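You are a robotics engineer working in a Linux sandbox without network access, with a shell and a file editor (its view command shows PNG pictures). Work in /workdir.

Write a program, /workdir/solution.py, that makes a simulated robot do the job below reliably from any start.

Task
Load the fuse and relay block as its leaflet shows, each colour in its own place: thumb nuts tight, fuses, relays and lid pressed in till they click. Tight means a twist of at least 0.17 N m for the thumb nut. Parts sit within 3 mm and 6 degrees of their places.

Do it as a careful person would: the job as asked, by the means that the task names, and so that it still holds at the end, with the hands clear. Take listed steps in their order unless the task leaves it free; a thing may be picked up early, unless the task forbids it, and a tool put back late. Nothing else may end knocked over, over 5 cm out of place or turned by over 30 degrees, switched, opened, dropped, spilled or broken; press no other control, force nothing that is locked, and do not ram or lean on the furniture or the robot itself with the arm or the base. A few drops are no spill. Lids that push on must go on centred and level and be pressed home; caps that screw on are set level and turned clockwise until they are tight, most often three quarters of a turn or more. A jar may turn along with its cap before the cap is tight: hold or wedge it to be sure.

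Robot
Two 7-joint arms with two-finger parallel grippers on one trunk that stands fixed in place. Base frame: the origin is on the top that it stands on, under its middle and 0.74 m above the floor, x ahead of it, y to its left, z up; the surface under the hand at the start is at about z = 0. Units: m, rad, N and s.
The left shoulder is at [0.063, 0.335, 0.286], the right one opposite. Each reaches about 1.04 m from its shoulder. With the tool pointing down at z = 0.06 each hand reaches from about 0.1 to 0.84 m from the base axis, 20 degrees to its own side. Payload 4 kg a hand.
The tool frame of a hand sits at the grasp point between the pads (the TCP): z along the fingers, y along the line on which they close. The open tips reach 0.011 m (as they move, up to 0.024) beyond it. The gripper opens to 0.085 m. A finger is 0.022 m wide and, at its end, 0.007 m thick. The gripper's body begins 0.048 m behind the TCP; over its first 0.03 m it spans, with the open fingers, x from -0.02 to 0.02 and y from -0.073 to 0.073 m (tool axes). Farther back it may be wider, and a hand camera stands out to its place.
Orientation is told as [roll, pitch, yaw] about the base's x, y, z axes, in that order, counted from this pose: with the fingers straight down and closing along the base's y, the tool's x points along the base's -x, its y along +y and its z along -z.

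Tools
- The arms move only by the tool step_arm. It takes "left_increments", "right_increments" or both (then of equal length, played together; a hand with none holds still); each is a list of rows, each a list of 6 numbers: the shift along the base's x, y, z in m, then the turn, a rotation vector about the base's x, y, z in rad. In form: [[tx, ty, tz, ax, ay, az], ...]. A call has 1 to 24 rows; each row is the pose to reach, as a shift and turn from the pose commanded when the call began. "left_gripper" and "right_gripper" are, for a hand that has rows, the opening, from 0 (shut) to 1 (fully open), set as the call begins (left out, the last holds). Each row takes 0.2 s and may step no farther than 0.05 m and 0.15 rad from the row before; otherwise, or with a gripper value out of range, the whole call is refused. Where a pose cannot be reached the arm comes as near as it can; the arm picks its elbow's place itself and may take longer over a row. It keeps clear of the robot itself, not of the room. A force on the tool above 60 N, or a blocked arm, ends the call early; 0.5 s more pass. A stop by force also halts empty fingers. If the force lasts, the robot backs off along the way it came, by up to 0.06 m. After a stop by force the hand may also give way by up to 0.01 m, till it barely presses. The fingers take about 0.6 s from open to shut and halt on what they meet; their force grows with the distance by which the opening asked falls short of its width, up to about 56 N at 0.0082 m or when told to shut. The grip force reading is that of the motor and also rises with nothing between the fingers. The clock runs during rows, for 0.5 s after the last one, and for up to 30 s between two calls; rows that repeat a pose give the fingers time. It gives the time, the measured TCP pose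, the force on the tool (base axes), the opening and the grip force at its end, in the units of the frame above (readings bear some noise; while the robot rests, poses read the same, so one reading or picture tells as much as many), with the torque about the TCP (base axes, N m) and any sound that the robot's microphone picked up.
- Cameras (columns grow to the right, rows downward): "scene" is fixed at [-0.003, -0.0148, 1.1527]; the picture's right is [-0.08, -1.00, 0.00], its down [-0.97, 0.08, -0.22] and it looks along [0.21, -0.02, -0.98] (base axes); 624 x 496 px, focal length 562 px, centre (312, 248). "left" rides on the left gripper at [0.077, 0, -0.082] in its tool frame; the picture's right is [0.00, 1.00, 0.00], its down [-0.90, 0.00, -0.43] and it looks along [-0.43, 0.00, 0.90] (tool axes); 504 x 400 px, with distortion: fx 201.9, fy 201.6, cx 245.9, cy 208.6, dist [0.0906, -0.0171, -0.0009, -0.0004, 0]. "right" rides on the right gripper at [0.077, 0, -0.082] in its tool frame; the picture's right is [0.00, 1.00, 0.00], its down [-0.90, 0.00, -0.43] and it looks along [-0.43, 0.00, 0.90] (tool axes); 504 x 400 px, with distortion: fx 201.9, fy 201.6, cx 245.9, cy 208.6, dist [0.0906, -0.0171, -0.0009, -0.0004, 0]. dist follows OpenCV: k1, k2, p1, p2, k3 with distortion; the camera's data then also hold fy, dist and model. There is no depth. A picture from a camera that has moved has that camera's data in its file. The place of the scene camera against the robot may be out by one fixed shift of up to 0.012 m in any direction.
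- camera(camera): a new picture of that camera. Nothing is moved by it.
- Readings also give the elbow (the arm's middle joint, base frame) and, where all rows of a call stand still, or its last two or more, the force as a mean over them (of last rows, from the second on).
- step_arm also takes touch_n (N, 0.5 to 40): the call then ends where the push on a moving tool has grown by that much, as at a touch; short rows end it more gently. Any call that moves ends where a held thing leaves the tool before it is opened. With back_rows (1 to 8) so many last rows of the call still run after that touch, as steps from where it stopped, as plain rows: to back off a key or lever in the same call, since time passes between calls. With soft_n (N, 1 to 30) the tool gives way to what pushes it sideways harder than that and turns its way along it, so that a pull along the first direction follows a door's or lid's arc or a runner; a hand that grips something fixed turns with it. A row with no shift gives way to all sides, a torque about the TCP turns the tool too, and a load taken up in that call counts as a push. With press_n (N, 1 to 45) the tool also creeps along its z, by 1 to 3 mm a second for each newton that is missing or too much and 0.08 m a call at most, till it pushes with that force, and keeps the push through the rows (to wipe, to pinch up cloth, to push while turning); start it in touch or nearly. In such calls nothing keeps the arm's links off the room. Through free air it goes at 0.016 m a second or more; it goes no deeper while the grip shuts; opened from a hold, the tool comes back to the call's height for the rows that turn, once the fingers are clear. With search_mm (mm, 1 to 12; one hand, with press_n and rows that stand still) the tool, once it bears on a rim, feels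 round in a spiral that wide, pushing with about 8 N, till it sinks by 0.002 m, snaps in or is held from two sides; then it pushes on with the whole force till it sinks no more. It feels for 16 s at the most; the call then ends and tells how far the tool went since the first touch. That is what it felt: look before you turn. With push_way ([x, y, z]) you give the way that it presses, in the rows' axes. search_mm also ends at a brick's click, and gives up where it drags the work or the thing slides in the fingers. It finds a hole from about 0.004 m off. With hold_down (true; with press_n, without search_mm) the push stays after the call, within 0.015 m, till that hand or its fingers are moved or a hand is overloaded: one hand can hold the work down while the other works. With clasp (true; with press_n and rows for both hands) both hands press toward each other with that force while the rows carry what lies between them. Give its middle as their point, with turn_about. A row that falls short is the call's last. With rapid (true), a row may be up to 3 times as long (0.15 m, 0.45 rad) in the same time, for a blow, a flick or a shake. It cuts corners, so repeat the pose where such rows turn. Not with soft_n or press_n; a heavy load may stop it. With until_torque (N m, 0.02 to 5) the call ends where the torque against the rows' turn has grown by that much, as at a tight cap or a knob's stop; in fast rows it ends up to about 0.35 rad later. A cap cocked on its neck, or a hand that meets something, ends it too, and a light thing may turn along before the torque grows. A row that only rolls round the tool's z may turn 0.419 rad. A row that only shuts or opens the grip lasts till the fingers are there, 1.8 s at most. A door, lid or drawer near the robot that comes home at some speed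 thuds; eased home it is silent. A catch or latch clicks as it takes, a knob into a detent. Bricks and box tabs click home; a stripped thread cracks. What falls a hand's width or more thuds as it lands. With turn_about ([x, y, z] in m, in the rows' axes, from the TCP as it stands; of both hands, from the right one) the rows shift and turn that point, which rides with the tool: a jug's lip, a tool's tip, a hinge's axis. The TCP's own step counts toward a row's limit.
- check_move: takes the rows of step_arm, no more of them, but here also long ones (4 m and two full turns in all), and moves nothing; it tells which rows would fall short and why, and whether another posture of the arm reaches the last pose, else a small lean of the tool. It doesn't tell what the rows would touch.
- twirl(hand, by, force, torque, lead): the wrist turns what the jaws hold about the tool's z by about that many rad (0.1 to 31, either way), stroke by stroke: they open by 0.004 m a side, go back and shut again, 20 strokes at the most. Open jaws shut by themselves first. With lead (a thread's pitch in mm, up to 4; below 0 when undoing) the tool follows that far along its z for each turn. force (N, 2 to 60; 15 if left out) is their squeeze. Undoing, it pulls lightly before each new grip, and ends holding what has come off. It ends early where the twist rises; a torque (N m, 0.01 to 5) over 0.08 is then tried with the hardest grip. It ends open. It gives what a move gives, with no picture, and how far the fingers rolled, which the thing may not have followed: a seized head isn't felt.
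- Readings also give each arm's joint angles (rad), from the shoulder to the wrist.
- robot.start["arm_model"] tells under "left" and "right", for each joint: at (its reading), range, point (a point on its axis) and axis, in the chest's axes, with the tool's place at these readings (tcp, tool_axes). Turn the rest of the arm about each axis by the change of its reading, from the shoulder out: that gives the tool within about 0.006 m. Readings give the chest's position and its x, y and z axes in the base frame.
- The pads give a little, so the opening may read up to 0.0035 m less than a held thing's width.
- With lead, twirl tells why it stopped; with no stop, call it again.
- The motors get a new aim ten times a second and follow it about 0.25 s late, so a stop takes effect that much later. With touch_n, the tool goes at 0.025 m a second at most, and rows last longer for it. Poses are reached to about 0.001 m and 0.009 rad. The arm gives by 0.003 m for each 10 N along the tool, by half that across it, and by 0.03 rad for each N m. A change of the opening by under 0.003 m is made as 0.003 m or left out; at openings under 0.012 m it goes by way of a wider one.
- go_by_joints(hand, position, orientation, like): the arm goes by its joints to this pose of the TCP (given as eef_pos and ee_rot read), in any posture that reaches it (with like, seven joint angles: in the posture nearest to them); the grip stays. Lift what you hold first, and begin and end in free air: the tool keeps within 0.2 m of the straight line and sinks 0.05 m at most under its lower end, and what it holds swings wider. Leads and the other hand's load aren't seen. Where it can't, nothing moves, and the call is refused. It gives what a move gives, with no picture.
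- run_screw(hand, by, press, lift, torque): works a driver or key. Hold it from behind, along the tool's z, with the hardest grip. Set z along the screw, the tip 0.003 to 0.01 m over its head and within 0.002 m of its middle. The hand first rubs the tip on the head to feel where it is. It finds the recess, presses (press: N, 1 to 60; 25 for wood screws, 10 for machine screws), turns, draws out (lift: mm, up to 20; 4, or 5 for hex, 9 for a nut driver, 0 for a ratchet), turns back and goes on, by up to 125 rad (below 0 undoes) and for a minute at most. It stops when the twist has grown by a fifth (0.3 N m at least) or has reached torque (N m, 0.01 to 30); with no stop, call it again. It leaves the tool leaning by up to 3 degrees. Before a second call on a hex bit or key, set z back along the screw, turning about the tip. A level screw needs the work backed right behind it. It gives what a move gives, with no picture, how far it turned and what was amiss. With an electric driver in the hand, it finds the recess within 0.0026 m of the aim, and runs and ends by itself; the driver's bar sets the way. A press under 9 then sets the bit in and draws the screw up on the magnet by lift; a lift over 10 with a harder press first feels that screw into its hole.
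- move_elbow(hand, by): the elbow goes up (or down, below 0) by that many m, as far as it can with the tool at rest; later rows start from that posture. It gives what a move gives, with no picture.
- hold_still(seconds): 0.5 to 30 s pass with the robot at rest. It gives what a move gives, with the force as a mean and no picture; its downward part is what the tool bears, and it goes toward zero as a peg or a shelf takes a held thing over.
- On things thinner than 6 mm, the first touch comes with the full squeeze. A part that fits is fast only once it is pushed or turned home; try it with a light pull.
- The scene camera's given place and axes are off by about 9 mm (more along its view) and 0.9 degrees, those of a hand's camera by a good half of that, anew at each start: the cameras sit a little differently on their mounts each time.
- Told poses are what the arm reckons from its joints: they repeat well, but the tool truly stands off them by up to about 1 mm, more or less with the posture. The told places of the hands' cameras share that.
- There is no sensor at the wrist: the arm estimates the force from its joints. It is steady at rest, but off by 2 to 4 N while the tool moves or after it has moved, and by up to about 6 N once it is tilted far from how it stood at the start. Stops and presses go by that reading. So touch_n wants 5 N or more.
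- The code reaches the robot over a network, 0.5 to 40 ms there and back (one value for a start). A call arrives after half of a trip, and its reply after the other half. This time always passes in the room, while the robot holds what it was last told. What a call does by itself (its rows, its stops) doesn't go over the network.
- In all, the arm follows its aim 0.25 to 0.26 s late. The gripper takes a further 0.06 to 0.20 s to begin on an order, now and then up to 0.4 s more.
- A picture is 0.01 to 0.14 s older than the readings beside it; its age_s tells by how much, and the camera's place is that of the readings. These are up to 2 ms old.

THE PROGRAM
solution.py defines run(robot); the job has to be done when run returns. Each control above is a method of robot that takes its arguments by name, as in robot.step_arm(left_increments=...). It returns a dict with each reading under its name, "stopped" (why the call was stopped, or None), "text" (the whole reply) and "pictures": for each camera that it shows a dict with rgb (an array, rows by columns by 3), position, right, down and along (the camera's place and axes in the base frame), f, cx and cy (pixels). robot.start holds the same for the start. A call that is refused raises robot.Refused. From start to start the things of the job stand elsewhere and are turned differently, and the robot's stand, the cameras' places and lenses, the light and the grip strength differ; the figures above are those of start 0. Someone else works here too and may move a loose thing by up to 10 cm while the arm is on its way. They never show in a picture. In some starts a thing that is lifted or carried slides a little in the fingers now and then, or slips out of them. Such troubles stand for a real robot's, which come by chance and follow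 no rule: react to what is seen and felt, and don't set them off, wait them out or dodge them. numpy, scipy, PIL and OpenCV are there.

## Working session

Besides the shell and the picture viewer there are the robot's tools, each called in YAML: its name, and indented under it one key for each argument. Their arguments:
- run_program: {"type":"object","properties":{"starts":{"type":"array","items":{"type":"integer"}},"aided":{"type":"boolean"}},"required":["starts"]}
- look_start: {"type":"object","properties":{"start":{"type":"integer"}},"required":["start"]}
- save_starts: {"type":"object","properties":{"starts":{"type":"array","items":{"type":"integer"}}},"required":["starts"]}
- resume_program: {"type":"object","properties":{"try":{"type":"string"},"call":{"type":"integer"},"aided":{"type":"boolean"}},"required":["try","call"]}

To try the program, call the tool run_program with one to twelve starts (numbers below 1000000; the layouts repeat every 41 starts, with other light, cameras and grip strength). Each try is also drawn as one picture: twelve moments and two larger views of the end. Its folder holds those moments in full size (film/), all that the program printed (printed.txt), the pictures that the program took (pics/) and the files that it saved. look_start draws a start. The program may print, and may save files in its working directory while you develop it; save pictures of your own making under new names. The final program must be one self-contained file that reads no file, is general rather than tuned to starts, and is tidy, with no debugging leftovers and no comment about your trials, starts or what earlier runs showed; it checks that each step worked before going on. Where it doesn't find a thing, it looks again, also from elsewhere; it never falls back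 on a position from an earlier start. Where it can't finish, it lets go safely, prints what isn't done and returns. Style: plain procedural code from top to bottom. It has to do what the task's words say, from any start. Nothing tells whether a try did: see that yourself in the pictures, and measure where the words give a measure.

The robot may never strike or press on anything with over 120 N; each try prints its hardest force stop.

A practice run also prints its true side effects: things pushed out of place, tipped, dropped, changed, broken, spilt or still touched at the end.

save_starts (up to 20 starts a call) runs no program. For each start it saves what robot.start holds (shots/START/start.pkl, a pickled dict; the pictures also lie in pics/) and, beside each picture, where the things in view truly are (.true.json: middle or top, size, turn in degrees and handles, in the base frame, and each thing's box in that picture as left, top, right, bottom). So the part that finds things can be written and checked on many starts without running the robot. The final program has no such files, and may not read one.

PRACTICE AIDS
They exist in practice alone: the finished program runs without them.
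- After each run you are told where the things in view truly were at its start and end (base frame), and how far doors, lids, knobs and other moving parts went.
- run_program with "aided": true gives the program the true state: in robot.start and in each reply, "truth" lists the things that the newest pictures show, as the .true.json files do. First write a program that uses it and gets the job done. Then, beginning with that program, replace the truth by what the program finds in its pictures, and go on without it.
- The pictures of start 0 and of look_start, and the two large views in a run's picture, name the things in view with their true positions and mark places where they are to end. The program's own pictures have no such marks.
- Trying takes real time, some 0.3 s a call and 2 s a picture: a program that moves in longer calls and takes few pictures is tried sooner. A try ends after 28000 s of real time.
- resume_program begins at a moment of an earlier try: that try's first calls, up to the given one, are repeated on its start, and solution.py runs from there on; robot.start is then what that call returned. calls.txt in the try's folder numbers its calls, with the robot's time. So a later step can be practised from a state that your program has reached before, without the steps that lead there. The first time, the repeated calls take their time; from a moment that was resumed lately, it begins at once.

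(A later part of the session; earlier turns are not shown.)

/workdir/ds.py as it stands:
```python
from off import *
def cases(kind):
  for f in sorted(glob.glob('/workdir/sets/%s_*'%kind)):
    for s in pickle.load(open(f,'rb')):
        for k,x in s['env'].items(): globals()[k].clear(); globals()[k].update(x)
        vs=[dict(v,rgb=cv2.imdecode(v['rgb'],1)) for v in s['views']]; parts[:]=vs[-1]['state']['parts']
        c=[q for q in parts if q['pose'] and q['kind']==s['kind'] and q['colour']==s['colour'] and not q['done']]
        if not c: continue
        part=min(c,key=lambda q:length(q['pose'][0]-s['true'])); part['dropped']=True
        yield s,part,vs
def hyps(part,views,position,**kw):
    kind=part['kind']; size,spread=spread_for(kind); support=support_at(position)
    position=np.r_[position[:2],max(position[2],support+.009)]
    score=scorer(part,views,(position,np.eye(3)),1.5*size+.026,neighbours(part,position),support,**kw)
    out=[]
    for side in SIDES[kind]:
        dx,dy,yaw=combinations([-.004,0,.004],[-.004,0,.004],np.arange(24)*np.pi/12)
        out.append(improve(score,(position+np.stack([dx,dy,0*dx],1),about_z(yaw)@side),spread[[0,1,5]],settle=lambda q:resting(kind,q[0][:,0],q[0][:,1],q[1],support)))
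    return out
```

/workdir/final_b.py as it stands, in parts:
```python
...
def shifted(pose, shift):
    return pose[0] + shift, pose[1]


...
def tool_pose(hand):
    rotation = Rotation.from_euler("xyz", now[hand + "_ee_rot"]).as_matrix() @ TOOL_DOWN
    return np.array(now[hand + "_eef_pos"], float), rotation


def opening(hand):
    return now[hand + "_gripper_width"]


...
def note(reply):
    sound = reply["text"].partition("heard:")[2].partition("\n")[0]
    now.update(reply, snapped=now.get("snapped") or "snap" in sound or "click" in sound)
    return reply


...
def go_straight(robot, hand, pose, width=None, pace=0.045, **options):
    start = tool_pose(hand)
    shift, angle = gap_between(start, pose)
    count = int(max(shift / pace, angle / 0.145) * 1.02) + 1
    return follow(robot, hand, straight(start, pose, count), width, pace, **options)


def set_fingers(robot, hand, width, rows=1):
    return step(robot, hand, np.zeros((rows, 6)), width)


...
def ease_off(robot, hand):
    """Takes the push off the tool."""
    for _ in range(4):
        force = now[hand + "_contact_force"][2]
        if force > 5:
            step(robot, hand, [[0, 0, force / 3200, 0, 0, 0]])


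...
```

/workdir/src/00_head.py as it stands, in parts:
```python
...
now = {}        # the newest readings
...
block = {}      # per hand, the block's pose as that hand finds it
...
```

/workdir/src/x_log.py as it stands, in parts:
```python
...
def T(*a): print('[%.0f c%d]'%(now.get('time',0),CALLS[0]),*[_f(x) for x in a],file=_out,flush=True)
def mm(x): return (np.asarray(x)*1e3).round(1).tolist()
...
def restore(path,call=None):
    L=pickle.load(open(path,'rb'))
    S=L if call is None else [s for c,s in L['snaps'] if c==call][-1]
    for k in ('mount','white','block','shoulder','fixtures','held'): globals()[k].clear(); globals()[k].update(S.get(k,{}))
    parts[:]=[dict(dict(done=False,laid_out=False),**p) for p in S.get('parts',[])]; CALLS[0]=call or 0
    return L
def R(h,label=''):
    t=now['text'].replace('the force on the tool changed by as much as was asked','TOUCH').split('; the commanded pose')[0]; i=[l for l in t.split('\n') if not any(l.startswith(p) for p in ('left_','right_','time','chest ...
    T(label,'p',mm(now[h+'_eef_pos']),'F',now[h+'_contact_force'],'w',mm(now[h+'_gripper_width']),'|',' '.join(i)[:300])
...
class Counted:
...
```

```bash
cd /workdir && cat src/x_log.py | head -95; cat t66.py | head -60; tail -15 v/t66_before.txt
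```

```text
import pickle, time, traceback
LOG=[]; _out=open('trace.txt','w'); TAG=['']; SNAPS=[]; FAILS=[]
def _f(x):
    if isinstance(x,np.ndarray): return np.round(x,3).tolist()
    if isinstance(x,(float,np.floating)): return round(float(x),4)
    return x
def T(*a): print('[%.0f c%d]'%(now.get('time',0),CALLS[0]),*[_f(x) for x in a],file=_out,flush=True)
def mm(x): return (np.asarray(x)*1e3).round(1).tolist()
CALLS=[0]; LASTFILL=[0]
import copy
def state(): return copy.deepcopy(dict(mount=mount,white=white,block=block,shoulder=shoulder,fixtures=fixtures,parts=parts,held=held,now={k:v for k,v in now.items() if k not in('pictures',)}))
_snap=snap
def snap(robot,name):
    r=robot.camera(camera=name); v=view_of(name,r['pictures'][name]); v['truth']=r.get('truth'); v['tag']=TAG[0]; v['time']=now['time']; v['q']=now.get(name+'_joint angles')
    v['state']=copy.deepcopy(dict(parts=parts,held=held)); LOG.append(dict(v,rgb=cv2.imencode('.jpg',v['rgb'][...,::-1],[cv2.IMWRITE_JPEG_QUALITY,98,cv2.IMWRITE_JPEG_SAMPLING_FACTOR,cv2.IMWRITE_JPEG_SAMPLING_FACTOR_444])[1])); return v
def dump(**extra):
    pickle.dump(dict(snaps=SNAPS,fails=FAILS,**state(),**extra),open('log.pkl','wb'))
    for k in range(0,len(LOG),50): pickle.dump(LOG[k:k+50],open('views%03d.pkl'%(k//50),'wb'))
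def restore(path,call=None):
    L=pickle.load(open(path,'rb'))
    S=L if call is None else [s for c,s in L['snaps'] if c==call][-1]
    for k in ('mount','white','block','shoulder','fixtures','held'): globals()[k].clear(); globals()[k].update(S.get(k,{}))
    parts[:]=[dict(dict(done=False,laid_out=False),**p) for p in S.get('parts',[])]; CALLS[0]=call or 0
    return L
def R(h,label=''):
    t=now['text'].replace('the force on the tool changed by as much as was asked','TOUCH').split('; the commanded pose')[0]; i=[l for l in t.split('\n') if not any(l.startswith(p) for p in ('left_','right_','time','chest','left joints','right joints','stops so'))]
    T(label,'p',mm(now[h+'_eef_pos']),'F',now[h+'_contact_force'],'w',mm(now[h+'_gripper_width']),'|',' '.join(i)[:300])
def wrapfn(name,after=None,before=None):
    f=globals()[name]
    def g(*a,**k):
        b=before(*a,**k) if before else None
        r=f(*a,**k)
        if after: after(r,b,*a,**k)
        return r
    globals()[name]=g
def true_near(view,kind,p):
    c=[t for t in view.get('truth') or [] if t['name']=={'fuse':'maxi fuse','relay':'plug-in relay','lid':'fuse block lid'}.get(kind,kind)]
    if not c: return ''
    t=min(c,key=lambda t:length(p-t['centre']))
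    return 'true-bel %s tilt %s yaw %s'%(mm(t['centre']-p),t['tilt'],t['yaw'])
def pname(p): return p['colour']+' '+p['kind']
def pdesc(pose): return '%s up%s'%(mm(pose[0]),pose[1][2].round(2).tolist()) if pose else None
def arm_can_follow(robot,hand,path):
    rows = rows_for(tool_pose(hand), path)
    keep = np.unique(np.linspace(len(rows) - 1, 0, 24, endpoint=False).round().astype(int))
    try: reply = robot.check_move(**{hand + "_increments": rows[keep].tolist()})
    except robot.Refused as e: T('    refused',e); return False
    bad=any("fall short" in name for name in reply)
    if bad: T('    short',hand,path[0][-1],arm_terms(hand,pick_out(path,-1)).round(2),reply['text'][:200].replace('\n',' '))
    return not bad
wrapfn('travel',lambda r,b,robot,hand,goal,*a,**k: r or FAILS.append((state(),hand,goal,a)) or T('   !travel failed',hand,goal[0],now['stopped'],np.round(now[hand+'_joint angles'],2)))
wrapfn('unwind',lambda r,b,robot,hand: T('    unwind',hand,b,np.round(now[hand+'_joint angles'],2)),lambda robot,hand: np.round(now[hand+'_joint angles'],2))
wrapfn('step',lambda r,b,robot,hand,rows,*a,**k: (r['stopped'] or ('heard' in r['text'] and 'heard: snap' not in r['text']) or 'search_mm' in k) and R(hand,'      step'))
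def _tag(name):
    def b(*a,**k): TAG[0]=name
    return b
for _n in ('calibrate','survey','read_leaflet','close_ups','take','set_down','set_in'): wrapfn(_n,None,_tag({'calibrate':'cal','read_leaflet':'leaflet'}.get(_n,_n)))
def _fo(robot,kind,colour,pl): SNAPS.append((CALLS[0],state())); T('==',colour,kind,mm(pl[:2]))
wrapfn('fit_one',lambda r,b,*a: r or T('!! FAILED'),_fo)
wrapfn('take_stock',lambda r,b,*a: (T(r),[T('  ',pname(p),pdesc(p['pose']),p.get('fill')) for p in parts]))
wrapfn('take',lambda r,b,robot,part,plan: r or T('  !take failed'),lambda robot,part,plan: T('  take',plan['hand'],'stage' if 'spot' in plan else 'direct',pdesc(part['pose']),'v%.1f w%.0f gap%.0f tilt%.0f'%(plan['value'],plan['width']*1e3,plan['gap']*1e3,np.degrees(np.arccos(np.clip(-tools_for(part['pose'],plan)[1][2,2],-1,1))))))
wrapfn('refit',lambda r,b,part,view,guess: (guess is part['pose'] or r[1]>LASTFILL[0]+.05) and (LASTFILL.__setitem__(0,r[1]) or 1) and T('    refit',mm(r[0][0]-part['pose'][0]),'%.1fdeg fill %.2f'%(np.degrees(gap_between(r[0],part['pose'])[1]),r[1]),true_near(view,part['kind'],r[0][0])))
wrapfn('lose',lambda r,b,part,near,dropped=False: T('  !lost',pname(part),mm(near),dropped))
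wrapfn('look_for',lambda r,b,robot,part: T('  looked for',pname(part),pdesc(part['pose']),part.get('fill'),part['pose'] and true_near(LOG[-1],part['kind'],part['pose'][0])))
wrapfn('set_down',lambda r,b,robot,hand,spot: T('    set down',r,mm(spot[0]),b['pose'] and mm(b['pose'][0]-spot[0])),lambda robot,hand,spot: held[hand]['part'])
wrapfn('look_closer',lambda r,b,robot,part: T('  closer',pdesc(part['pose']),part['pose'] and true_near(LOG[-1],part['kind'],part['pose'][0])))
wrapfn('put_aside',None,lambda *a: T('  !put aside'))
wrapfn('make_room',None,lambda *a: T('  !make room'))
def _bs(robot,hand,goal):
    w=chain(tool_pose(hand),held[hand]['pose'])
    T('    held: seen',[0,0,0],'0mrad',true_near(dict(truth=now.get('truth')),held[hand]['part']['kind'],w[0]))
wrapfn('feel_way_in',None,_bs)
wrapfn('feel_way_in',lambda r,b,robot,hand,goal: T('    in' if r else '  !not in',mm(tool_pose(hand)[0]-goal[0])))
wrapfn('tighten',lambda r,b,robot,hand,*a: (R(hand,'    tight True' if r else '  !not tight')))
wrapfn('push',lambda r,b,robot,hand,home: T('    push' if r else '  !push failed','from',mm(b[0][2]-home),'to',mm(tool_pose(hand)[0][2]-home),'F',now[hand+'_contact_force'],'drift',mm(tool_pose(hand)[0]-b[0])[:2],round(float(gap_between(b,tool_pose(hand))[1]),3)),lambda robot,hand,home: tool_pose(hand))
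wrapfn('nudge_plan',lambda r,b,part: T('  !nudge',pname(part),pdesc(part['pose']),r and (r[0],mm(r[1][0]),r[1][1][:,2].round(2).tolist(),mm(r[2]))))
class Counted:
    def __init__(s,r): s.r=r; s.start=r.start; s.Refused=r.Refused
    def __getattr__(s,n):
        f=getattr(s.r,n)
        def g(**k):
            CALLS[0]+=1; r=f(**k)
            if 'leant' in r['text']: T('  !LEANT',n,[l for l in r['text'].split('\n') if 'leant' in l],r.get('left_elbow'),r.get('right_elbow'))
            for h in HANDS:
                if h+'_elbow' in r and n!='camera' and (k.get('hand')==h or h+'_increments' in k):
                    d=rod_distance(np.array(r[h+'_elbow']),MAST)
                    if d<.11 or n=='move_elbow': T('  !elbow',n,h,mm(d),np.round(r[h+'_joint angles'],2),mm(r[h+'_eef_pos']))
            if n=='twirl': T('      twirl',r.get('fingers rolled'),mm(r[k['hand']+'_eef_pos']),r['stopped'],r[k['hand']+'_wrist_torque'])
            return r
        return g
from ds import *
import collections
C=collections.Counter(); t0=time.time()
for kind in ('relay','fuse','thumb-nut','main-fuse'):
 for s,part,vs in cases(kind):
    if s['run']=='040_start88' and s['colour']=='teal' and s['true'][0]>.6: continue
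    for other in []:
        if not other['done'] and other['kind'] not in SEARCH_HEIGHTS:
            k=other['pose']; find_again(other,vs); C['nb']+=1
            if other['pose'] is not k: print('   moved',s['run'],s['t'],other['colour'],other['kind'],(k[0]*1e3).round(),((other['pose'][0]-k[0])*1e3).round())
    pose,r,f=fit_thing(part,vs,part_boxes(part)[0][0]); e=(s['true']-pose[0])*1e3; tb=np.degrees(np.arccos(np.clip(pose[1][2,2],-1,1)))
    ok=abs(e[2])<2.4 and abs(tb-s['tilt'])<15 and length(e[:2])<4.5; C[kind,bool(ok)]+=1
    if not ok or f<.35: print(s['run'],s['t'],s['colour'],kind,(s['true']*1e3).round(),s['tilt'],'err',e.round(),round(tb),round(f,2))
print(C,time.time()-t0)
039_start79 3229 teal relay [226. 164.  56.] 106 err [ 1. -3. -3.] 90 0.63
040_start88 2756 purple relay [ 453. -185.   20.] 127 err [-2. -0.  9.] 90 0.62
040_start97 3016 teal relay [ 471. -230.   27.] 90 err [1. 0. 7.] 116 0.87
039_start74 1088 red fuse [339. -37.  49.] 90 err [-8. -9.  0.] 90 0.69
039_start74 1214 red fuse [274. 161.  43.] 1 err [  0.  -0. -11.] 180 0.69
040_start82 1537 yellow fuse [ 335. -139.   49.] 90 err [12. -4.  0.] 90 0.71
040_start82 2006 yellow fuse [ 293. -232.    7.] 99 err [-0. -1.  2.] 90 0.73
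040_start83 2348 yellow fuse [467. 236.  55.] 90 err [11.  8. -2.] 90 0.77
040_start88 1306 blue fuse [285. -22.  49.] 90 err [-9.  9.  0.] 90 0.73
040_start88 1540 red fuse [ 421. -173.    8.] 103 err [ 0. -1.  4.] 90 0.78
040_start91 1920 red fuse [274. 261.  43.] 1 err [ -1.  -0. -11.] 180 0.66
040_start97 1467 red fuse [362.  64.  49.] 90 err [ 4. 12.  0.] 90 0.69
040_start88 468 red thumb-nut [447. 249.  11.] 71 err [ 3.  1. -4.] 108 0.68
040_start91 786 red thumb-nut [282. 375.  12.] 90 err [-1.  1. -3.] 108 0.67
Counter({('fuse', True): 99, ('relay', True): 59, ('thumb-nut', True): 18, ('fuse', False): 9, ('main-fuse', True): 8, ('relay', False): 5, ('thumb-nut', False): 2}) 82.65492701530457
```

```bash
cd /workdir && tail -12 runs/041_start124/calls.txt | cut -c1-300; cat runs/041_start124/printed.txt | tail; grep -c . runs/047_start1000/calls.txt; grep -i -l "pop" runs/*/calls.txt | head; cat lid.sh; ls runs/041_start124 runs/041_start124/film
```

```text
785 1712.2 s step_arm
786 1714.7 s step_arm
787 1717.3 s step_arm
788 1719.8 s step_arm
789 1722.3 s step_arm
790 1724.9 s step_arm
791 1725.6 s step_arm
792 1726.3 s step_arm
793 1728.3 s step_arm
794 1729.6 s step_arm
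795 1729.6 s check_move
796 1734.5 s step_arm
The block is loaded and its lid is on.
849
#!/bin/bash
# lid.sh RUN CALL GAP_MM [go]: drop the lid when it is GAP_MM (level) from its place
cat > src/x_lid.py <<F
def run(robot):
    t=time.process_time(); L=restore('/workdir/runs/$1/log.pkl',$2); note(robot.start); robot=Counted(robot)
    try:
        lid=[p for p in parts if p['kind']=='lid'][0]; pl=(0,0,np.pi/2); seat=seat_pose(block['left'],pl,.0735)
        plan=direct_plans(lid,seat)[0]; hand=plan['hand']; take(robot,lid,plan)
        goal=shifted(chain(seat_pose(block[hand],pl,.0735,plan['turn']),invert(held[hand]['pose'])),.06*Z)
        path,pace=find_route(robot,hand,goal,opening(hand))
        k=int(np.argmax(length((path[0]-goal[0])[:,:2])<$3/1e3+1e-4))
        follow(robot,hand,pick_out(path,slice(0,k+1)),pace=pace)
        T('drop at',mm(tool_pose(hand)[0]),mm(goal[0]),turn_of(tool_pose(hand)[1]@goal[1].T))
        set_fingers(robot,hand,.03,3); R(hand); now[hand+'_gripper_width']=0.; still_held(robot,hand); now[hand+'_gripper_width']=.03
        if '$4'=='go':
            fit_one(robot,'lid','grey',pl); withdraw(robot)
        else:
            near=lid['near']*[1,1,0]+.1*Z
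            close_ups(robot,near,6,(.26,.31))
            park(robot,hand); snap(robot,'scene')
            T([t for v in LOG for t in v['truth'] or [] if 'lid' in t['name']][-1:])
    except Exception: T(traceback.format_exc()); print('CRASH')
    T('cpu',time.process_time()-t); dump()
F
./build.sh src/90_run.py src/x_log.py src/x_lid.py
runs/041_start124:
calls.txt
film
film.png
log.pkl
pics
printed.txt
solution.py
trace.txt
views000.pkl
views001.pkl

runs/041_start124/film:
00_0s.png
01_35s.png
02_73s.png
03_121s.png
04_204s.png
05_285s.png
06_546s.png
07_825s.png
08_1133s.png
09_1329s.png
10_1553s.png
11_1735s.png
```

```bash
cd /workdir && for r in runs/039_* runs/040_* runs/041_* runs/042_* runs/043_* runs/044_* runs/045_* runs/050_*; do [ -f $r/trace.txt ] && echo "$r $(awk '/== grey lid/{f=1} f' $r/trace.txt | grep -E 'push|pop|    in ' | cut -c1-110 | sed 's/drift.*//' | tr '\n' '|' | tail -c 330)"; done
```

```text
runs/039_start62 [1968 c878]     in [-0.3, -0.1, 0.3]|[1978 c882]     push from 1.5 to -0.1 F [-1.7, -1.7, 37.2] |
runs/039_start63 [1784 c796]     in [-0.4, -0.3, -0.0]|[1792 c799]     push from 1.2 to -0.3 F [-0.2, 0.3, 30.0] |
runs/039_start64 [1748 c809]     in [0.6, 0.2, 0.1]|[1756 c812]     push from 1.3 to 0.1 F [-0.3, 1.5, 29.4] |
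runs/039_start71 [2012 c903]     in [0.3, -0.0, 0.2]|[2017 c905]     push from 1.4 to -0.4 F [1.7, 2.4, 20.5] |
runs/039_start74 [2030 c945]     in [0.5, -0.8, 0.2]|[2038 c948]     push from 1.4 to -0.4 F [-1.6, 0.3, 29.9] |
runs/039_start75 [2249 c1078]     in [-0.1, 0.1, 0.2]|[2259 c1082]     push from 1.4 to -0.2 F [0.8, 1.0, 35.4] |
runs/039_start76 [1818 c840]     in [-0.1, -0.2, 0.6]|[1825 c843]     push from 1.8 to -0.2 F [0.7, 0.6, 30.0] |
runs/039_start77 [1876 c875]     in [0.4, 0.1, 0.2]|[1881 c877]     push from 1.4 to -0.1 F [-1.5, -2.1, 22.8] |
runs/039_start78 [1766 c826]     in [0.1, 0.0, 0.2]|[1774 c829]     push from 1.4 to -0.1 F [-0.5, -0.1, 27.5] |
runs/039_start79 
runs/039_start80 [1897 c865]     in [0.2, -0.7, 0.2]|[1904 c868]     push from 1.4 to 0.2 F [0.5, -0.5, 29.4] |
runs/039_start81 [2032 c922]     in [-1.0, 0.5, 0.0]|[2037 c924]     push from 1.2 to -0.5 F [-4.3, 0.8, 21.3] |
runs/040_start82 [3120 c1671]     in [0.2, 0.4, 0.1]|[3125 c1673]     push from 1.3 to -0.4 F [1.3, 3.7, 23.0] |
runs/040_start83 [4040 c2280]     in [0.4, 0.2, 0.2]|[4048 c2283]     push from 1.4 to -0.2 F [3.6, 2.8, 29.9] |
runs/040_start85 [3329 c1764]     in [0.9, 0.1, 0.3]|[3339 c1768]     push from 1.5 to -0.1 F [-0.6, 1.8, 39.5] |
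runs/040_start88 [8770 c5240]     in [0.1, -0.2, 0.4]|[8773 c5241]     push from 1.6 to 0.2 F [-2.9, -1.3, 13.2] |
runs/040_start91 [3389 c1837]     in [-0.8, -0.0, 0.3]|[3394 c1839]     push from 1.5 to -0.2 F [-2.3, 0.6, 22.8] |
runs/040_start97 [3411 c1808]     in [0.4, 0.1, 0.6]|[3419 c1811]     push from 1.8 to -0.1 F [-0.6, 1.3, 29.4] |
runs/041_start123 [1935 c903]     in [0.4, 0.2, 0.2]|[1940 c905]     push from 1.4 to -0.3 F [-1.0, 1.5, 22.3] |
runs/041_start124 [1715 c786]     in [-1.2, 0.3, 0.2]|[1725 c790]     push from 1.4 to -0.6 F [-0.5, -0.4, 36.0] |[1730 c794]       step p [318.1, -33.4, 150.7] F [-1.0, -2.0, 0.9] w 21.3 | heard: pop|
runs/041_start126 [1764 c807]     in [0.4, 0.2, 0.0]|[1771 c810]     push from 1.2 to -0.2 F [0.2, 2.4, 26.0] |
runs/041_start129 [1763 c824]     in [0.1, 0.1, 0.5]|[1771 c827]     push from 1.7 to -0.0 F [0.0, 3.3, 29.1] |
runs/041_start132 [1887 c876]     in [-0.3, 0.0, -0.0]|[1895 c879]     push from 1.2 to -0.3 F [1.8, 3.0, 29.7] |
runs/041_start138 [1666 c762]     in [0.3, -0.3, 0.1]|[1671 c764]     push from 1.3 to -0.4 F [-0.5, 6.1, 19.8] |
runs/041_start140 [1651 c761]     in [0.3, 0.3, 0.9]|[1656 c763]     push from 2.1 to -0.5 F [-0.4, 0.8, 18.6] |
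runs/041_start141 
runs/041_start143 [1878 c878]     in [0.0, -0.0, 0.7]|[1883 c880]     push from 1.9 to -0.1 F [-1.5, -1.5, 18.7] |
runs/041_start150 [1906 c899]     in [-0.1, 0.3, 0.1]|[1914 c902]     push from 1.3 to -0.1 F [-0.5, 0.6, 30.6] |[1918 c906]       step p [319.8, -34.2, 150.5] F [-0.5, 2.1, 0.9] w 21.1 | heard: pop|
runs/041_start152 [1808 c828]     in [0.3, -0.2, 0.2]|[1815 c831]     push from 1.4 to 0.1 F [0.6, -0.3, 29.3] |
runs/041_start79 
runs/042_start79 [1891 c841]     in [3.2, -0.6, 3.5]|[1904 c847]   !push failed from 4.7 to 4.4 F [-1.3, 0.9, 49.7] |[1938 c873]       step p [283.6, 208.4, 130.8] F [-0.4, -2.0, -3.8] w 14.0 | heard: pop|[2032 c934]     in [1.4, -0.6, 0.6]|[2034 c935]     push from 1.8 to -0.4 F [2.1, -1.5, 13.3] |
runs/043_start141 [2048 c973]     in [-0.5, 0.2, 0.9]|[2055 c976]     push from 2.1 to -0.5 F [-2.6, 3.7, 31.7] |
runs/044_start166 [1725 c780]     in [0.2, 0.5, 0.1]|[1733 c783]     push from 1.3 to -0.4 F [0.8, 1.2, 30.1] |
runs/044_start168 [1876 c843]     in [-0.6, 0.0, -0.2]|[1884 c846]     push from 1.0 to -0.4 F [1.5, -2.2, 29.2] |
runs/044_start169 [1704 c779]     in [-0.3, 0.1, 0.8]|[1711 c782]     push from 2.0 to -0.1 F [0.9, 0.5, 31.3] |
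runs/044_start171 [1820 c838]     in [0.5, 0.5, 0.4]|[1825 c840]     push from 1.6 to -0.3 F [-3.2, -1.4, 20.4] |
runs/044_start172 [1837 c840]     in [1.2, 0.1, 0.3]|[1844 c843]     push from 1.5 to -0.2 F [0.7, 0.7, 27.9] |
runs/044_start174 [1938 c906]     in [-0.8, 0.1, 2.8]|[1948 c910]     push from 4.0 to 2.4 F [-0.7, 1.5, 33.8] |
runs/044_start175 [2162 c1048]     in [0.4, -0.3, 0.2]|[2167 c1050]     push from 1.4 to -0.4 F [-0.8, -0.8, 19.0] |
runs/044_start176 [1947 c918]     in [0.3, 0.2, 0.5]|[1957 c922]     push from 1.7 to -0.3 F [-1.1, 0.5, 34.5] |
runs/044_start177 [2028 c938]     in [-0.6, 0.3, 0.1]|[2034 c940]     push from 1.3 to -0.2 F [-0.1, 3.4, 23.7] |
runs/044_start178 [1640 c740]     in [-0.3, -0.2, 0.1]|[1648 c743]     push from 1.3 to -0.2 F [-1.5, 0.9, 30.6] |
runs/044_start180 [1782 c811]     in [0.6, -0.1, 0.4]|[1789 c814]     push from 1.6 to -0.3 F [-4.0, 1.1, 26.7] |
runs/044_start183 [1754 c817]     in [0.5, 0.0, 0.4]|[1762 c820]     push from 1.6 to -0.4 F [-2.0, 0.1, 31.3] |
runs/045_start226 [1779 c828]     in [0.8, 0.5, 0.3]|[1784 c830]     push from 1.5 to -0.1 F [2.9, 2.8, 22.5] |
runs/045_start227 [1908 c906]     in [0.2, -0.1, 1.0]|[1915 c909]     push from 2.2 to -0.4 F [-0.7, 1.2, 30.3] |
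runs/045_start228 [1827 c821]     in [2.6, -0.4, -0.2]|[1832 c823]     push from 1.0 to -0.8 F [0.9, 1.5, 19.8] |
runs/045_start229 [1814 c835]     in [0.4, 0.3, -0.0]|[1819 c837]     push from 1.2 to -0.0 F [-0.8, 1.0, 19.3] |
runs/045_start230 [2289 c1089]     in [-0.2, -0.1, 0.7]|[2296 c1092]     push from 1.9 to 0.4 F [-0.5, -2.1, 29.1] |
runs/045_start231 [1886 c892]     in [-0.5, 0.1, -0.0]|[1894 c895]     push from 1.2 to -0.2 F [-0.7, 1.3, 27.4] |
runs/045_start233 [1885 c871]     in [0.6, 0.1, 0.2]|[1890 c873]     push from 1.4 to -0.1 F [-0.5, 2.8, 19.5] |
runs/045_start235 [1952 c899]     in [-0.1, 0.2, 0.4]|[1957 c901]     push from 1.6 to -0.1 F [2.4, -0.3, 19.8] |
runs/045_start236 [1762 c807]     in [1.8, 0.5, 0.3]|[1767 c809]     push from 1.5 to -0.2 F [-2.1, 1.0, 19.6] |
runs/045_start237 [1993 c908]     in [-0.8, -0.1, 0.3]|[1998 c910]     push from 1.5 to -0.1 F [-1.3, 2.3, 21.0] |
runs/045_start238 [1932 c898]     in [0.0, 0.8, 0.3]|[1937 c900]     push from 1.5 to -0.0 F [-2.5, 1.6, 20.3] |
runs/045_start243 [1880 c845]     in [1.7, 0.1, 0.4]|[1891 c849]     push from 1.6 to -0.2 F [-2.6, 0.6, 37.9] |
runs/050_start300 [3680 c2085]     in [-0.0, 0.1, 0.3]|[3688 c2088]     push from 1.5 to -0.3 F [-2.3, 1.0, 26.2] |
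runs/050_start305 [4282 c2356]     in [0.0, -0.2, 0.4]|[4290 c2359]     push from 1.6 to -0.1 F [0.5, 0.8, 29.0] |
runs/050_start310  3.6 F [-2.6, 1.2, 51.1] |[11088 c6800]     in [-1.3, -1.8, 1.9]|[11102 c6806]   !push failed from 3.1 to 2.6 F [-3.6, 1.3, 47.8] |[11125 c6819]   !push failed from 4.1 to 3.5 F [-3.0, 4.6, 52.2] |[11154 c6834]   !push failed from 2.7 to 2.4 F [-2.6, -6.0, 49.4] |[11183 c6849]   !push failed from 3.8 to 3.6 F [-5.6, 4.1, 52.2] |
runs/050_start320 [6068 c3502]     in [-0.5, 0.2, 0.5]|[6078 c3506]     push from 1.7 to -0.4 F [-1.4, -0.9, 36.6] |
```

```bash
cd /workdir; grep -n -A22 "^def set_in" runs/041_start124/solution.py | tail -14; grep -n -A12 "^def let_go" runs/041_start124/solution.py; grep -n -A14 "^def set_fingers" solution.py; grep -n -i "lid" src/00_head.py src/50_shapes.py src/65_grips.py; cat res.sh src/x_res.py
```

```text
1847-    now["snapped"] = False
1848-    if not feel_way_in(robot, hand, goal):
1849-        setbacks.append((hand, goal))
1850-        ease_off(robot, hand)
1851-        rise(robot, hand, height)
1852-        still_held(robot, hand)
1853-        return False
1854-    if not still_held(robot, hand):
1855-        return False
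1856-    done = kind != "lid" or push(robot, hand, pressed[0][2])
1857-    ease_off(robot, hand)
1858-    if kind == "thumb nut":
1859-        done = tighten(robot, hand, goal[0][2])
1860-    let_go(robot, hand, 0.0035)
1674:def let_go(robot, hand, gap):
1675-    """Opens the fingers and draws them up; the thing is taken to be where the hand had it."""
1676-    entry = held.pop(hand)
1677-    entry["part"]["pose"] = chain(tool_pose(hand), entry["pose"])
1678-    set_fingers(robot, hand, opening(hand) + 2 * gap)
1679-    rise(robot, hand, HOVER)
1680-
1681-
1682-def set_down(robot, hand, spot):
1683-    """Lays the held thing on the top and sees how it has come to lie. Tells whether the hand is empty."""
1684-    part, goal = held[hand]["part"], chain(spot, invert(held[hand]["pose"]))
1685-    if not carry(robot, hand, goal, HOVER):
1686-        return hand not in held
389:def set_fingers(robot, hand, width, rows=1):
390-    return step(robot, hand, np.zeros((rows, 6)), width)
391-
392-
393-def carried_balls(hand, width):
394-    balls = hand_balls(width)
395-    if hand in held:
396-        outline = place(held[hand]["pose"], part_outline(held[hand]["part"]["kind"]))
397-        balls = np.vstack([balls, np.pad(outline, ((0, 0), (0, 1)))])
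398-    return balls
399-
400-
401-def detours():
402-    """Ways round things, the plainest first: the margin to keep, a height, a bulge outward, and sidesteps at both ends."""
403-    plain = sorted(itertools.product((0, 0.09, 0.11, 0.13, 0.16, 0.19, 0.25, 0.33, 0.4), (0, -0.03, 0.08, -0.08, 0.18)),
src/00_head.py:4:Then main fuse, thumb nuts, fuses, relays and lid are fitted in the leaflet's order.
src/00_head.py:58:    "lid": [(None, [((0, 0, -10), (121, 81, 26), 4)]), ("dark", [((0, 0, 26), (7, 35, 10), 4)])],
src/00_head.py:64:HANDLE_Z, PROPPED_LID_Z = 0.026, 0.041
src/00_head.py:77:         "lid": np.array([UPRIGHT]), "rack": np.array([UPRIGHT])}
src/00_head.py:91:    "lid": [(QUARTER, (0, 0, 26), (12, 7, 10))],
src/00_head.py:93:GRIP_DEPTH = {"thumb nut": -0.001, "main fuse": -0.004, "lid": 0.019}
src/00_head.py:96:LET_GO_Z = {"fuse": 0.046, "relay": 0.051, "thumb nut": 0.0735, "main fuse": 0.059, "lid": 0.0735}
src/00_head.py:97:ENTRY = {"fuse": 0.0155, "relay": 0.0125, "thumb nut": 0.002, "main fuse": 0.0105, "lid": 0.007}
src/00_head.py:98:HOME_Z = {"fuse": 0.042, "relay": 0.046, "thumb nut": 0.0665, "main fuse": 0.059, "lid": 0.0723}
src/00_head.py:107:SEARCH_HEIGHTS = {"rack": (0.018,), "lid": (0.05,)}
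src/65_grips.py:26:            }, (area > 4e-5) & ((tips > GRIP_DEPTH["lid"] - 0.0005) | (kind != "lid"))))
src/65_grips.py:83:        table = valued(table, np.where(table["centred"] & (lean < (0.3 if kind == "lid" else 0.01)), -5 * lean, -np.inf))
src/65_grips.py:196:def slides(part):
src/65_grips.py:197:    """The ways in which a thing can slide along what it lies on: headings, distances, and costs by how well
src/65_grips.py:217:    headings, distances, costs = slides(part)
src/65_grips.py:220:    slide, yaw, lean, rake, height, aside = combinations(
src/65_grips.py:223:    way, slant = about_z(headings[slide]) @ X, np.outer(lean, X) + np.outer(rake, Y)
src/65_grips.py:224:    rotation = about_z(headings[slide]) @ turn(slant) @ about_z(yaw) @ TOOL_DOWN
src/65_grips.py:229:    tools, strokes = (tips - tip_reach(0) * rotation[:, :, 2], rotation), (distances[slide, None] + 0.004) * way
src/65_grips.py:231:    cost = costs[slide] + length(slant) + 40 * (height + drop) + 200 * np.abs(aside) + strains.min(0)
#!/bin/bash
# res.sh RUNDIR CALL NSTEPS : debug build that resumes at a logged fit_one and does NSTEPS steps
cat > src/x_res.py <<F
def run(robot):
    t=time.process_time(); L=restore('/workdir/$1/log.pkl',$2); note(robot.start); robot=Counted(robot)
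    colours='green blue red yellow red green yellow blue black purple purple teal teal black'.split()
    steps = ([("main fuse", "orange", (*np.mean(STUDS, 0), np.pi / 2))] + [("thumb nut", "red", (*stud, 0)) for stud in STUDS]
             + [("fuse", colour, (*pocket, np.pi / 2)) for colour, pocket in zip(colours, FUSE_POCKETS)]
             + [("relay", colour, (*pocket, 0)) for colour, pocket in zip(colours[len(FUSE_POCKETS):], RELAY_POCKETS)]
             + [("lid", "grey", (0, 0, np.pi / 2))])
    k=sum(p['done'] for p in parts)
    try:
        for s in steps[k:k+$3]:
            if not fit_one(robot,*s): break
        withdraw(robot)
    except Exception: T(traceback.format_exc()); print('CRASH')
    T('cpu',time.process_time()-t); dump()
F
./build.sh src/90_run.py src/x_log.py src/x_res.py
def run(robot):
    t=time.process_time(); L=restore('/workdir/runs/041_start141/log.pkl',444); note(robot.start); robot=Counted(robot)
    colours='green blue red yellow red green yellow blue black purple purple teal teal black'.split()
    steps = ([("main fuse", "orange", (*np.mean(STUDS, 0), np.pi / 2))] + [("thumb nut", "red", (*stud, 0)) for stud in STUDS]
             + [("fuse", colour, (*pocket, np.pi / 2)) for colour, pocket in zip(colours, FUSE_POCKETS)]
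             + [("relay", colour, (*pocket, 0)) for colour, pocket in zip(colours[len(FUSE_POCKETS):], RELAY_POCKETS)]
             + [("lid", "grey", (0, 0, np.pi / 2))])
    k=sum(p['done'] for p in parts)
    try:
        for s in steps[k:k+12]:
            if not fit_one(robot,*s): break
        withdraw(robot)
    except Exception: T(traceback.format_exc()); print('CRASH')
    T('cpu',time.process_time()-t); dump()
```

View /workdir/runs/041_start124/film.png

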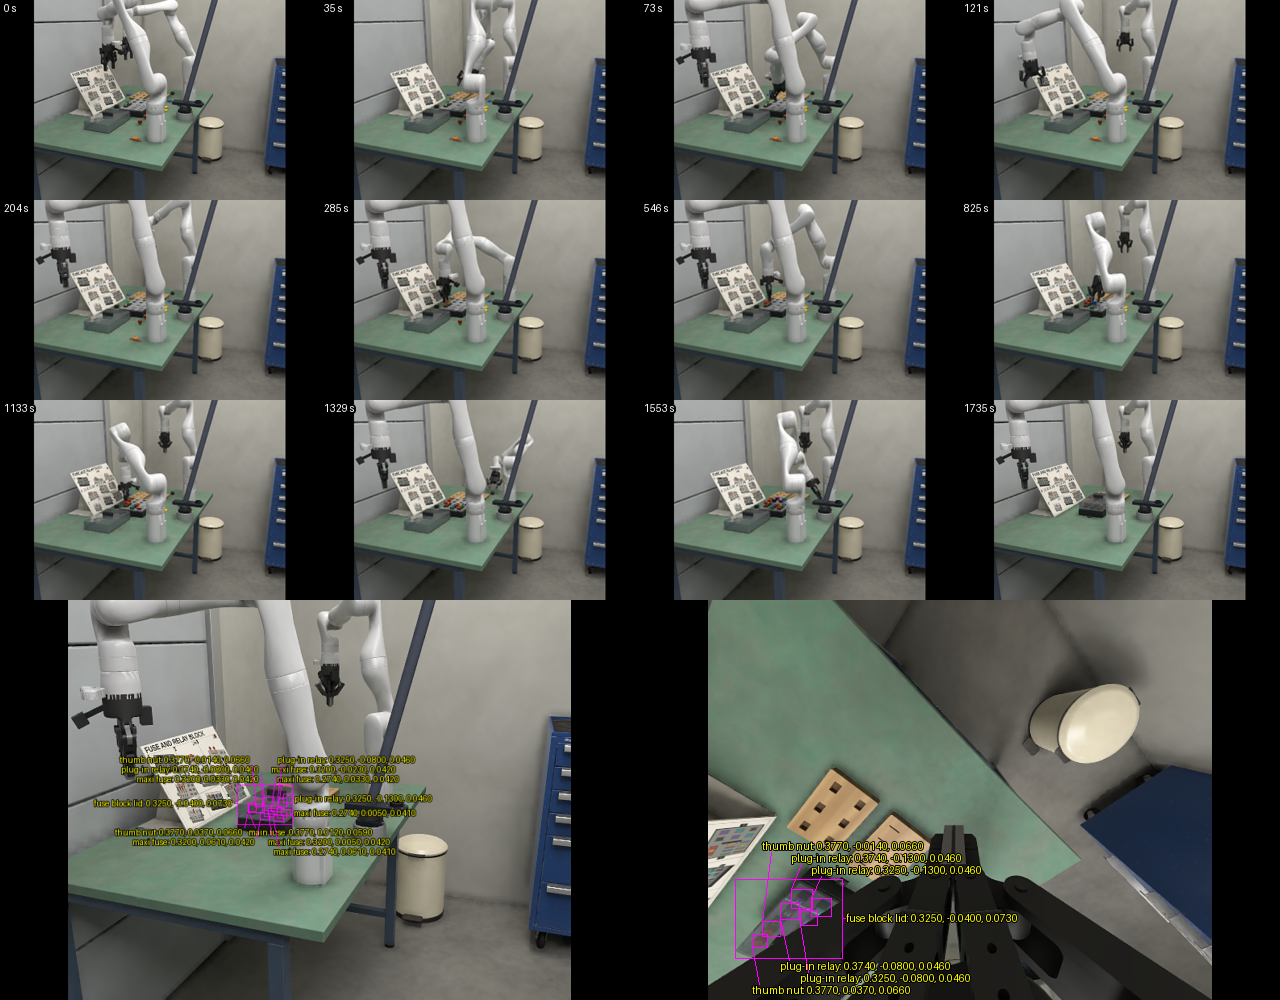

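```bash
cd /workdir && cat > src/x_e14.py <<'F'
def run(robot):
    L=restore('/workdir/runs/041_start124/log.pkl',772); note(robot.start); robot=Counted(robot)
    def show(label):
        R('left',label); T('   rot',now['left_ee_rot'],'q',now['left_joint angles'],'torque',now['left_wrist_torque'])
        r=robot.camera(camera='left')
        T('   truth',[ (t['name'],t['centre'],t['tilt'],t['yaw']) for t in r.get('truth') or [] if 'lid' in t['name']])
    try:
        T('block',mm(block['left'][0]))
        show('start')
        ease_off(robot,'left'); show('eased')
        set_fingers(robot,'left',opening('left')+.007); show('opened')
        p=tool_pose('left')
        for k in range(1,7):
            go_straight(robot,'left',shifted(p,k*.01*Z),pace=.02); show('rise%d'%k)
    except Exception: T(traceback.format_exc()); print('CRASH')
    print(open('trace.txt').read())
F
./build.sh src/90_run.py src/x_log.py src/x_e14.py; grep -n "HOVER" src/00_head.py; sed -n 50,120p src/00_head.py
```

```text
104:HOVER = 0.04
SHAPES = {
    "fuse": [(None, [((0, 0, 6.2), (4.5, 14.5, 10.8), 4)]),
             ("steel", [((0, y, -10.8), (0.5, 4, 6.2), 4) for y in (-8, 8)])],
    "relay": [(None, [((0, 0, 6), (11, 14, 13), 4)]),
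              ("pins", [((x, y, -13), (0.5, 3.2, 6), 4) for x in (-5.5, 5.5) for y in (-8, 8)])],
    "thumb nut": [(None, [((0, 0, 7), (12.5, 12.5, 5.5), 12)]), ("brass", [((0, 0, -5.5), (8, 8, 7), 8)])],
    "main fuse": [(None, [((0, 0, 0), (14.5, 9.5, 7), 4)]),
                  ("copper", [((x, 0, -6), (9.7, 8.5, 1), 4) for x in (-24.2, 24.2)])],
    "lid": [(None, [((0, 0, -10), (121, 81, 26), 4)]), ("dark", [((0, 0, 26), (7, 35, 10), 4)])],
    "handle": [(None, [((0, 0, 0), (7, 35, 10), 4)])],
    "rack": [(None, [((0, 0, 0), (55, 90, 9), 4)])],
    "leaflet": [(None, [((0, 0, 0), (152, 210, 2), 4)])],
}
PLUGS, PIN_LENGTH = ("fuse", "relay"), 0.012
HANDLE_Z, PROPPED_LID_Z = 0.026, 0.041

QUARTER = np.array([[0, -1.0, 0], [1, 0, 0], [0, 0, 1]])
ON_ITS_FACE = np.array([[0, 0, -1.0], [0, 1, 0], [1, 0, 0]])
ON_ITS_EDGE = np.array([[1, 0, 0], [0, 0, -1.0], [0, 1, 0]])
UPRIGHT, UPSIDE_DOWN = np.eye(3), np.diag([1.0, -1, -1])
ROLLING = Rotation.from_euler("x", 108, degrees=True).as_matrix()

# The ways in which each kind of thing can lie, the usual one first.
SIDES = {"fuse": np.array([ON_ITS_FACE, ON_ITS_EDGE, UPSIDE_DOWN]),
         "relay": np.array([ON_ITS_FACE, ON_ITS_EDGE, UPSIDE_DOWN, UPRIGHT]),
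         "thumb nut": np.array([UPRIGHT, UPSIDE_DOWN, ROLLING.T, ON_ITS_EDGE]),
         "main fuse": np.array([UPRIGHT, UPSIDE_DOWN, ON_ITS_EDGE]),
         "lid": np.array([UPRIGHT]), "rack": np.array([UPRIGHT])}

# The tilts, in degrees, from which a thing that is let go falls upright.
RIGHTS_ITSELF = {"thumb nut": [15], "main fuse": [30, 60, 75]}

# The faces by which each kind can be held, in mm: a frame whose y is the closing line, the faces' middle
# in the thing's frame, and their half size in that frame.
ROUND = [Rotation.from_euler("z", angle, degrees=True).as_matrix() for angle in range(0, 180, 30)]
GRIP_FACES = {
    "fuse": [(UPRIGHT, (0, 0, 6.2), (4.5, 14.5, 10.8)), (QUARTER, (0, 0, 6.2), (14.5, 4.5, 10.8)),
             (ON_ITS_EDGE, (0, 0, 0), (3, 17, 12))],
    "relay": [(UPRIGHT, (0, 0, 6), (11, 14, 13)), (QUARTER, (0, 0, 6), (14, 11, 13)), (ON_ITS_EDGE, (0, 0, 0), (6, 19, 9))],
    "thumb nut": [(way, (0, 0, 7), (6, 12.3, 5.5)) for way in ROUND] + [(ON_ITS_EDGE, (0, 0, 0), (6, 12.5, 6))],
    "main fuse": [(UPRIGHT, (0, 0, 0), (12, 9.5, 7)), (ON_ITS_EDGE, (0, 0, 0), (12, 7, 9.5))],
    "lid": [(QUARTER, (0, 0, 26), (12, 7, 10))],
}
GRIP_DEPTH = {"thumb nut": -0.001, "main fuse": -0.004, "lid": 0.019}

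# Per kind, the heights of its middle: where the fingers let go of it in the block, and when it is home.
LET_GO_Z = {"fuse": 0.046, "relay": 0.051, "thumb nut": 0.0735, "main fuse": 0.059, "lid": 0.0735}
ENTRY = {"fuse": 0.0155, "relay": 0.0125, "thumb nut": 0.002, "main fuse": 0.0105, "lid": 0.007}
HOME_Z = {"fuse": 0.042, "relay": 0.046, "thumb nut": 0.0665, "main fuse": 0.059, "lid": 0.0723}

# Colours: hue and its spread in degrees, and the saturation that counts as full.
HUES = {"red": (2, 9, 0.6), "orange": (24, 5, 0.65), "wood": (33, 7, 0.3), "yellow": (53, 9, 0.7),
        "green": (129, 16, 0.48), "teal": (180, 16, 0.55), "blue": (222, 16, 0.55), "purple": (271, 18, 0.35)}

HOVER = 0.04
POOR_GRIP, FAINT = -3.5, 0.12
NUT_TORQUE, NUT_PITCH_MM = 0.25, 1.25
SEARCH_HEIGHTS = {"rack": (0.018,), "lid": (0.05,)}

RANDOM = np.random.default_rng(1)

now = {}        # the newest readings
shoulder = {}   # per hand, where its shoulder is
mount = {}      # per hand, how its camera sits off its told place: shift and turn
white = {}      # per camera, the gains that make the block's deck neutral
block = {}      # per hand, the block's pose as that hand finds it
fixtures = {}   # by name, the boxes of things that are in the way
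parts = []      # the job's things
undone = []     # the steps that are still to do
setbacks = []   # hands and tool poses that have failed for the thing being fitted
held = {}       # per hand, the part in it, its pose in the tool frame and the width held
```

resume_program:
  try: "041_start124"
  call: 790
  aided: true

```text
start 124: the program ran to its end; ended at 1734 s after 18 calls; force stops 0; side effects: none; picture: runs/051_start124/film.png
truly, at the start (base frame, m): main fuse middle [0.149, 0.383, 0.007], turned 170.0 degrees; maxi fuse middle [0.373, -0.432, 0.005], turned 92.0 degrees; maxi fuse middle [0.461, -0.119, 0.005], turned 20.0 degrees; maxi fuse middle [0.16, -0.089, 0.005], turned 176.0 degrees; maxi fuse middle [0.56, -0.358, 0.005], turned 158.0 degrees; maxi fuse middle [0.474, -0.181, 0.005], turned 103.0 degrees; maxi fuse middle [0.189, -0.294, 0.005], turned 155.0 degrees; maxi fuse middle [0.179, -0.151, 0.005], turned -10.0 degrees; plug-in relay middle [0.434, -0.523, 0.011], turned 153.0 degrees; plug-in relay middle [0.481, -0.038, 0.011], turned 102.0 degrees; plug-in relay middle [0.362, -0.187, 0.011], turned 45.0 degrees; plug-in relay middle [0.235, -0.487, 0.011], turned 7.0 degrees; plug-in relay middle [0.583, -0.291, 0.011], turned 72.0 degrees; thumb nut middle [0.218, 0.091, 0.013], turned -155.0 degrees; thumb nut middle [0.214, 0.18, 0.013], turned 31.0 degrees; fuse block lid middle [0.391, 0.236, 0.036], turned -92.0 degrees
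truly, at the end (base frame, m): main fuse middle [0.377, 0.012, 0.059], turned 90.0 degrees; maxi fuse middle [0.32, 0.005, 0.042], turned 90.0 degrees; maxi fuse middle [0.274, 0.033, 0.042], turned -90.0 degrees; maxi fuse middle [0.274, 0.005, 0.041], turned -90.0 degrees; maxi fuse middle [0.274, -0.023, 0.042], turned 90.0 degrees; maxi fuse middle [0.32, 0.061, 0.042], turned -90.0 degrees; maxi fuse middle [0.32, 0.033, 0.042], turned -90.0 degrees; maxi fuse middle [0.274, 0.061, 0.041], turned 90.0 degrees; maxi fuse middle [0.32, -0.023, 0.042], turned 90.0 degrees; plug-in relay middle [0.325, -0.13, 0.046], turned -90.0 degrees; plug-in relay middle [0.276, -0.13, 0.046], turned -90.0 degrees; plug-in relay middle [0.374, -0.13, 0.046], turned -90.0 degrees; plug-in relay middle [0.276, -0.08, 0.046], turned -90.0 degrees; plug-in relay middle [0.374, -0.08, 0.046], turned -90.0 degrees; plug-in relay middle [0.325, -0.08, 0.046], turned -90.0 degrees; thumb nut middle [0.377, 0.037, 0.066], turned 52.0 degrees
[1725 c772] block [324.3, -40.7, 0.0]
[1725 c772] start p [323.4, -40.1, 115.5] F [-0.5, -0.4, 36.0] w 14.0 | heard: snap
[1725 c772]    rot [-0.005, -0.002, 3.136] q [0.955, 0.569, 0.005, 1.758, -0.002, 0.82, -0.944] torque [0.06, -0.19, 0.3]
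[1725 c773]    truth []
[1726 c775] eased p [323.4, -40.0, 115.5] F [5.9, -9.5, 4.8] w 14.0 | 
[1726 c775]    rot [-0.005, -0.007, 3.136] q [0.949, 0.571, 0.003, 1.754, -0.005, 0.826, -0.939] torque [-0.02, -0.41, 0.43]
[1726 c776]    truth []
[1728 c777] opened p [323.6, -40.1, 115.7] F [0.1, -1.1, 2.5] w 21.3 | 
[1728 c777]    rot [-0.003, -0.007, 3.136] q [0.948, 0.571, 0.002, 1.754, -0.007, 0.826, -0.935] torque [0.17, 0.32, 0.13]
[1728 c778]    truth []
[1729 c779] rise1 p [318.9, -36.8, 120.7] F [0.9, -6.9, -2.4] w 21.6 | 
[1729 c779]    rot [-0.026, -0.023, 3.136] q [0.951, 0.567, 0.002, 1.737, -0.005, 0.873, -0.941] torque [0.24, 0.08, 0.03]
[1729 c780]    truth []
[1730 c781] rise2 p [322.3, -36.8, 136.0] F [-0.8, -2.3, -0.1] w 21.3 | 
[1730 c781]    rot [-0.007, -0.016, 3.136] q [0.939, 0.536, -0.002, 1.733, -0.01, 0.887, -0.929] torque [0.45, 0.07, 0.03]
[1730 c782]    truth []
[1731 c783] rise3 p [324.3, -40.6, 145.2] F [-0.7, -2.2, 0.2] w 21.3 | 
[1731 c783]    rot [-0.002, -0.004, 3.134] q [0.948, 0.524, 0.002, 1.719, -0.003, 0.902, -0.937] torque [0.33, 0.25, -0.06]
[1731 c784]    truth []
[1732 c785] rise4 p [323.7, -39.5, 155.7] F [0.9, -1.7, 0.0] w 21.3 | 
[1732 c785]    rot [-0.002, -0.004, 3.134] q [0.948, 0.506, 0.002, 1.709, -0.003, 0.93, -0.937] torque [0.27, 0.36, 0.13]
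[1732 c786]    truth []
[1733 c787] rise5 p [323.4, -40.3, 165.9] F [-0.6, -1.4, 1.2] w 21.3 | 
[1733 c787]    rot [-0.009, -0.007, 3.136] q [0.951, 0.496, 0.002, 1.686, -0.002, 0.97, -0.942] torque [0.21, 0.14, 0.16]
[1733 c788]    truth []
[1734 c789] rise6 p [323.3, -39.8, 175.3] F [-1.1, -2.1, 0.7] w 21.3 | 
[1734 c789]    rot [0.0, -0.004, 3.136] q [0.948, 0.478, 0.002, 1.682, -0.003, 0.984, -0.939] torque [0.29, 0.18, 0.01]
[1734 c790]    truth []
```

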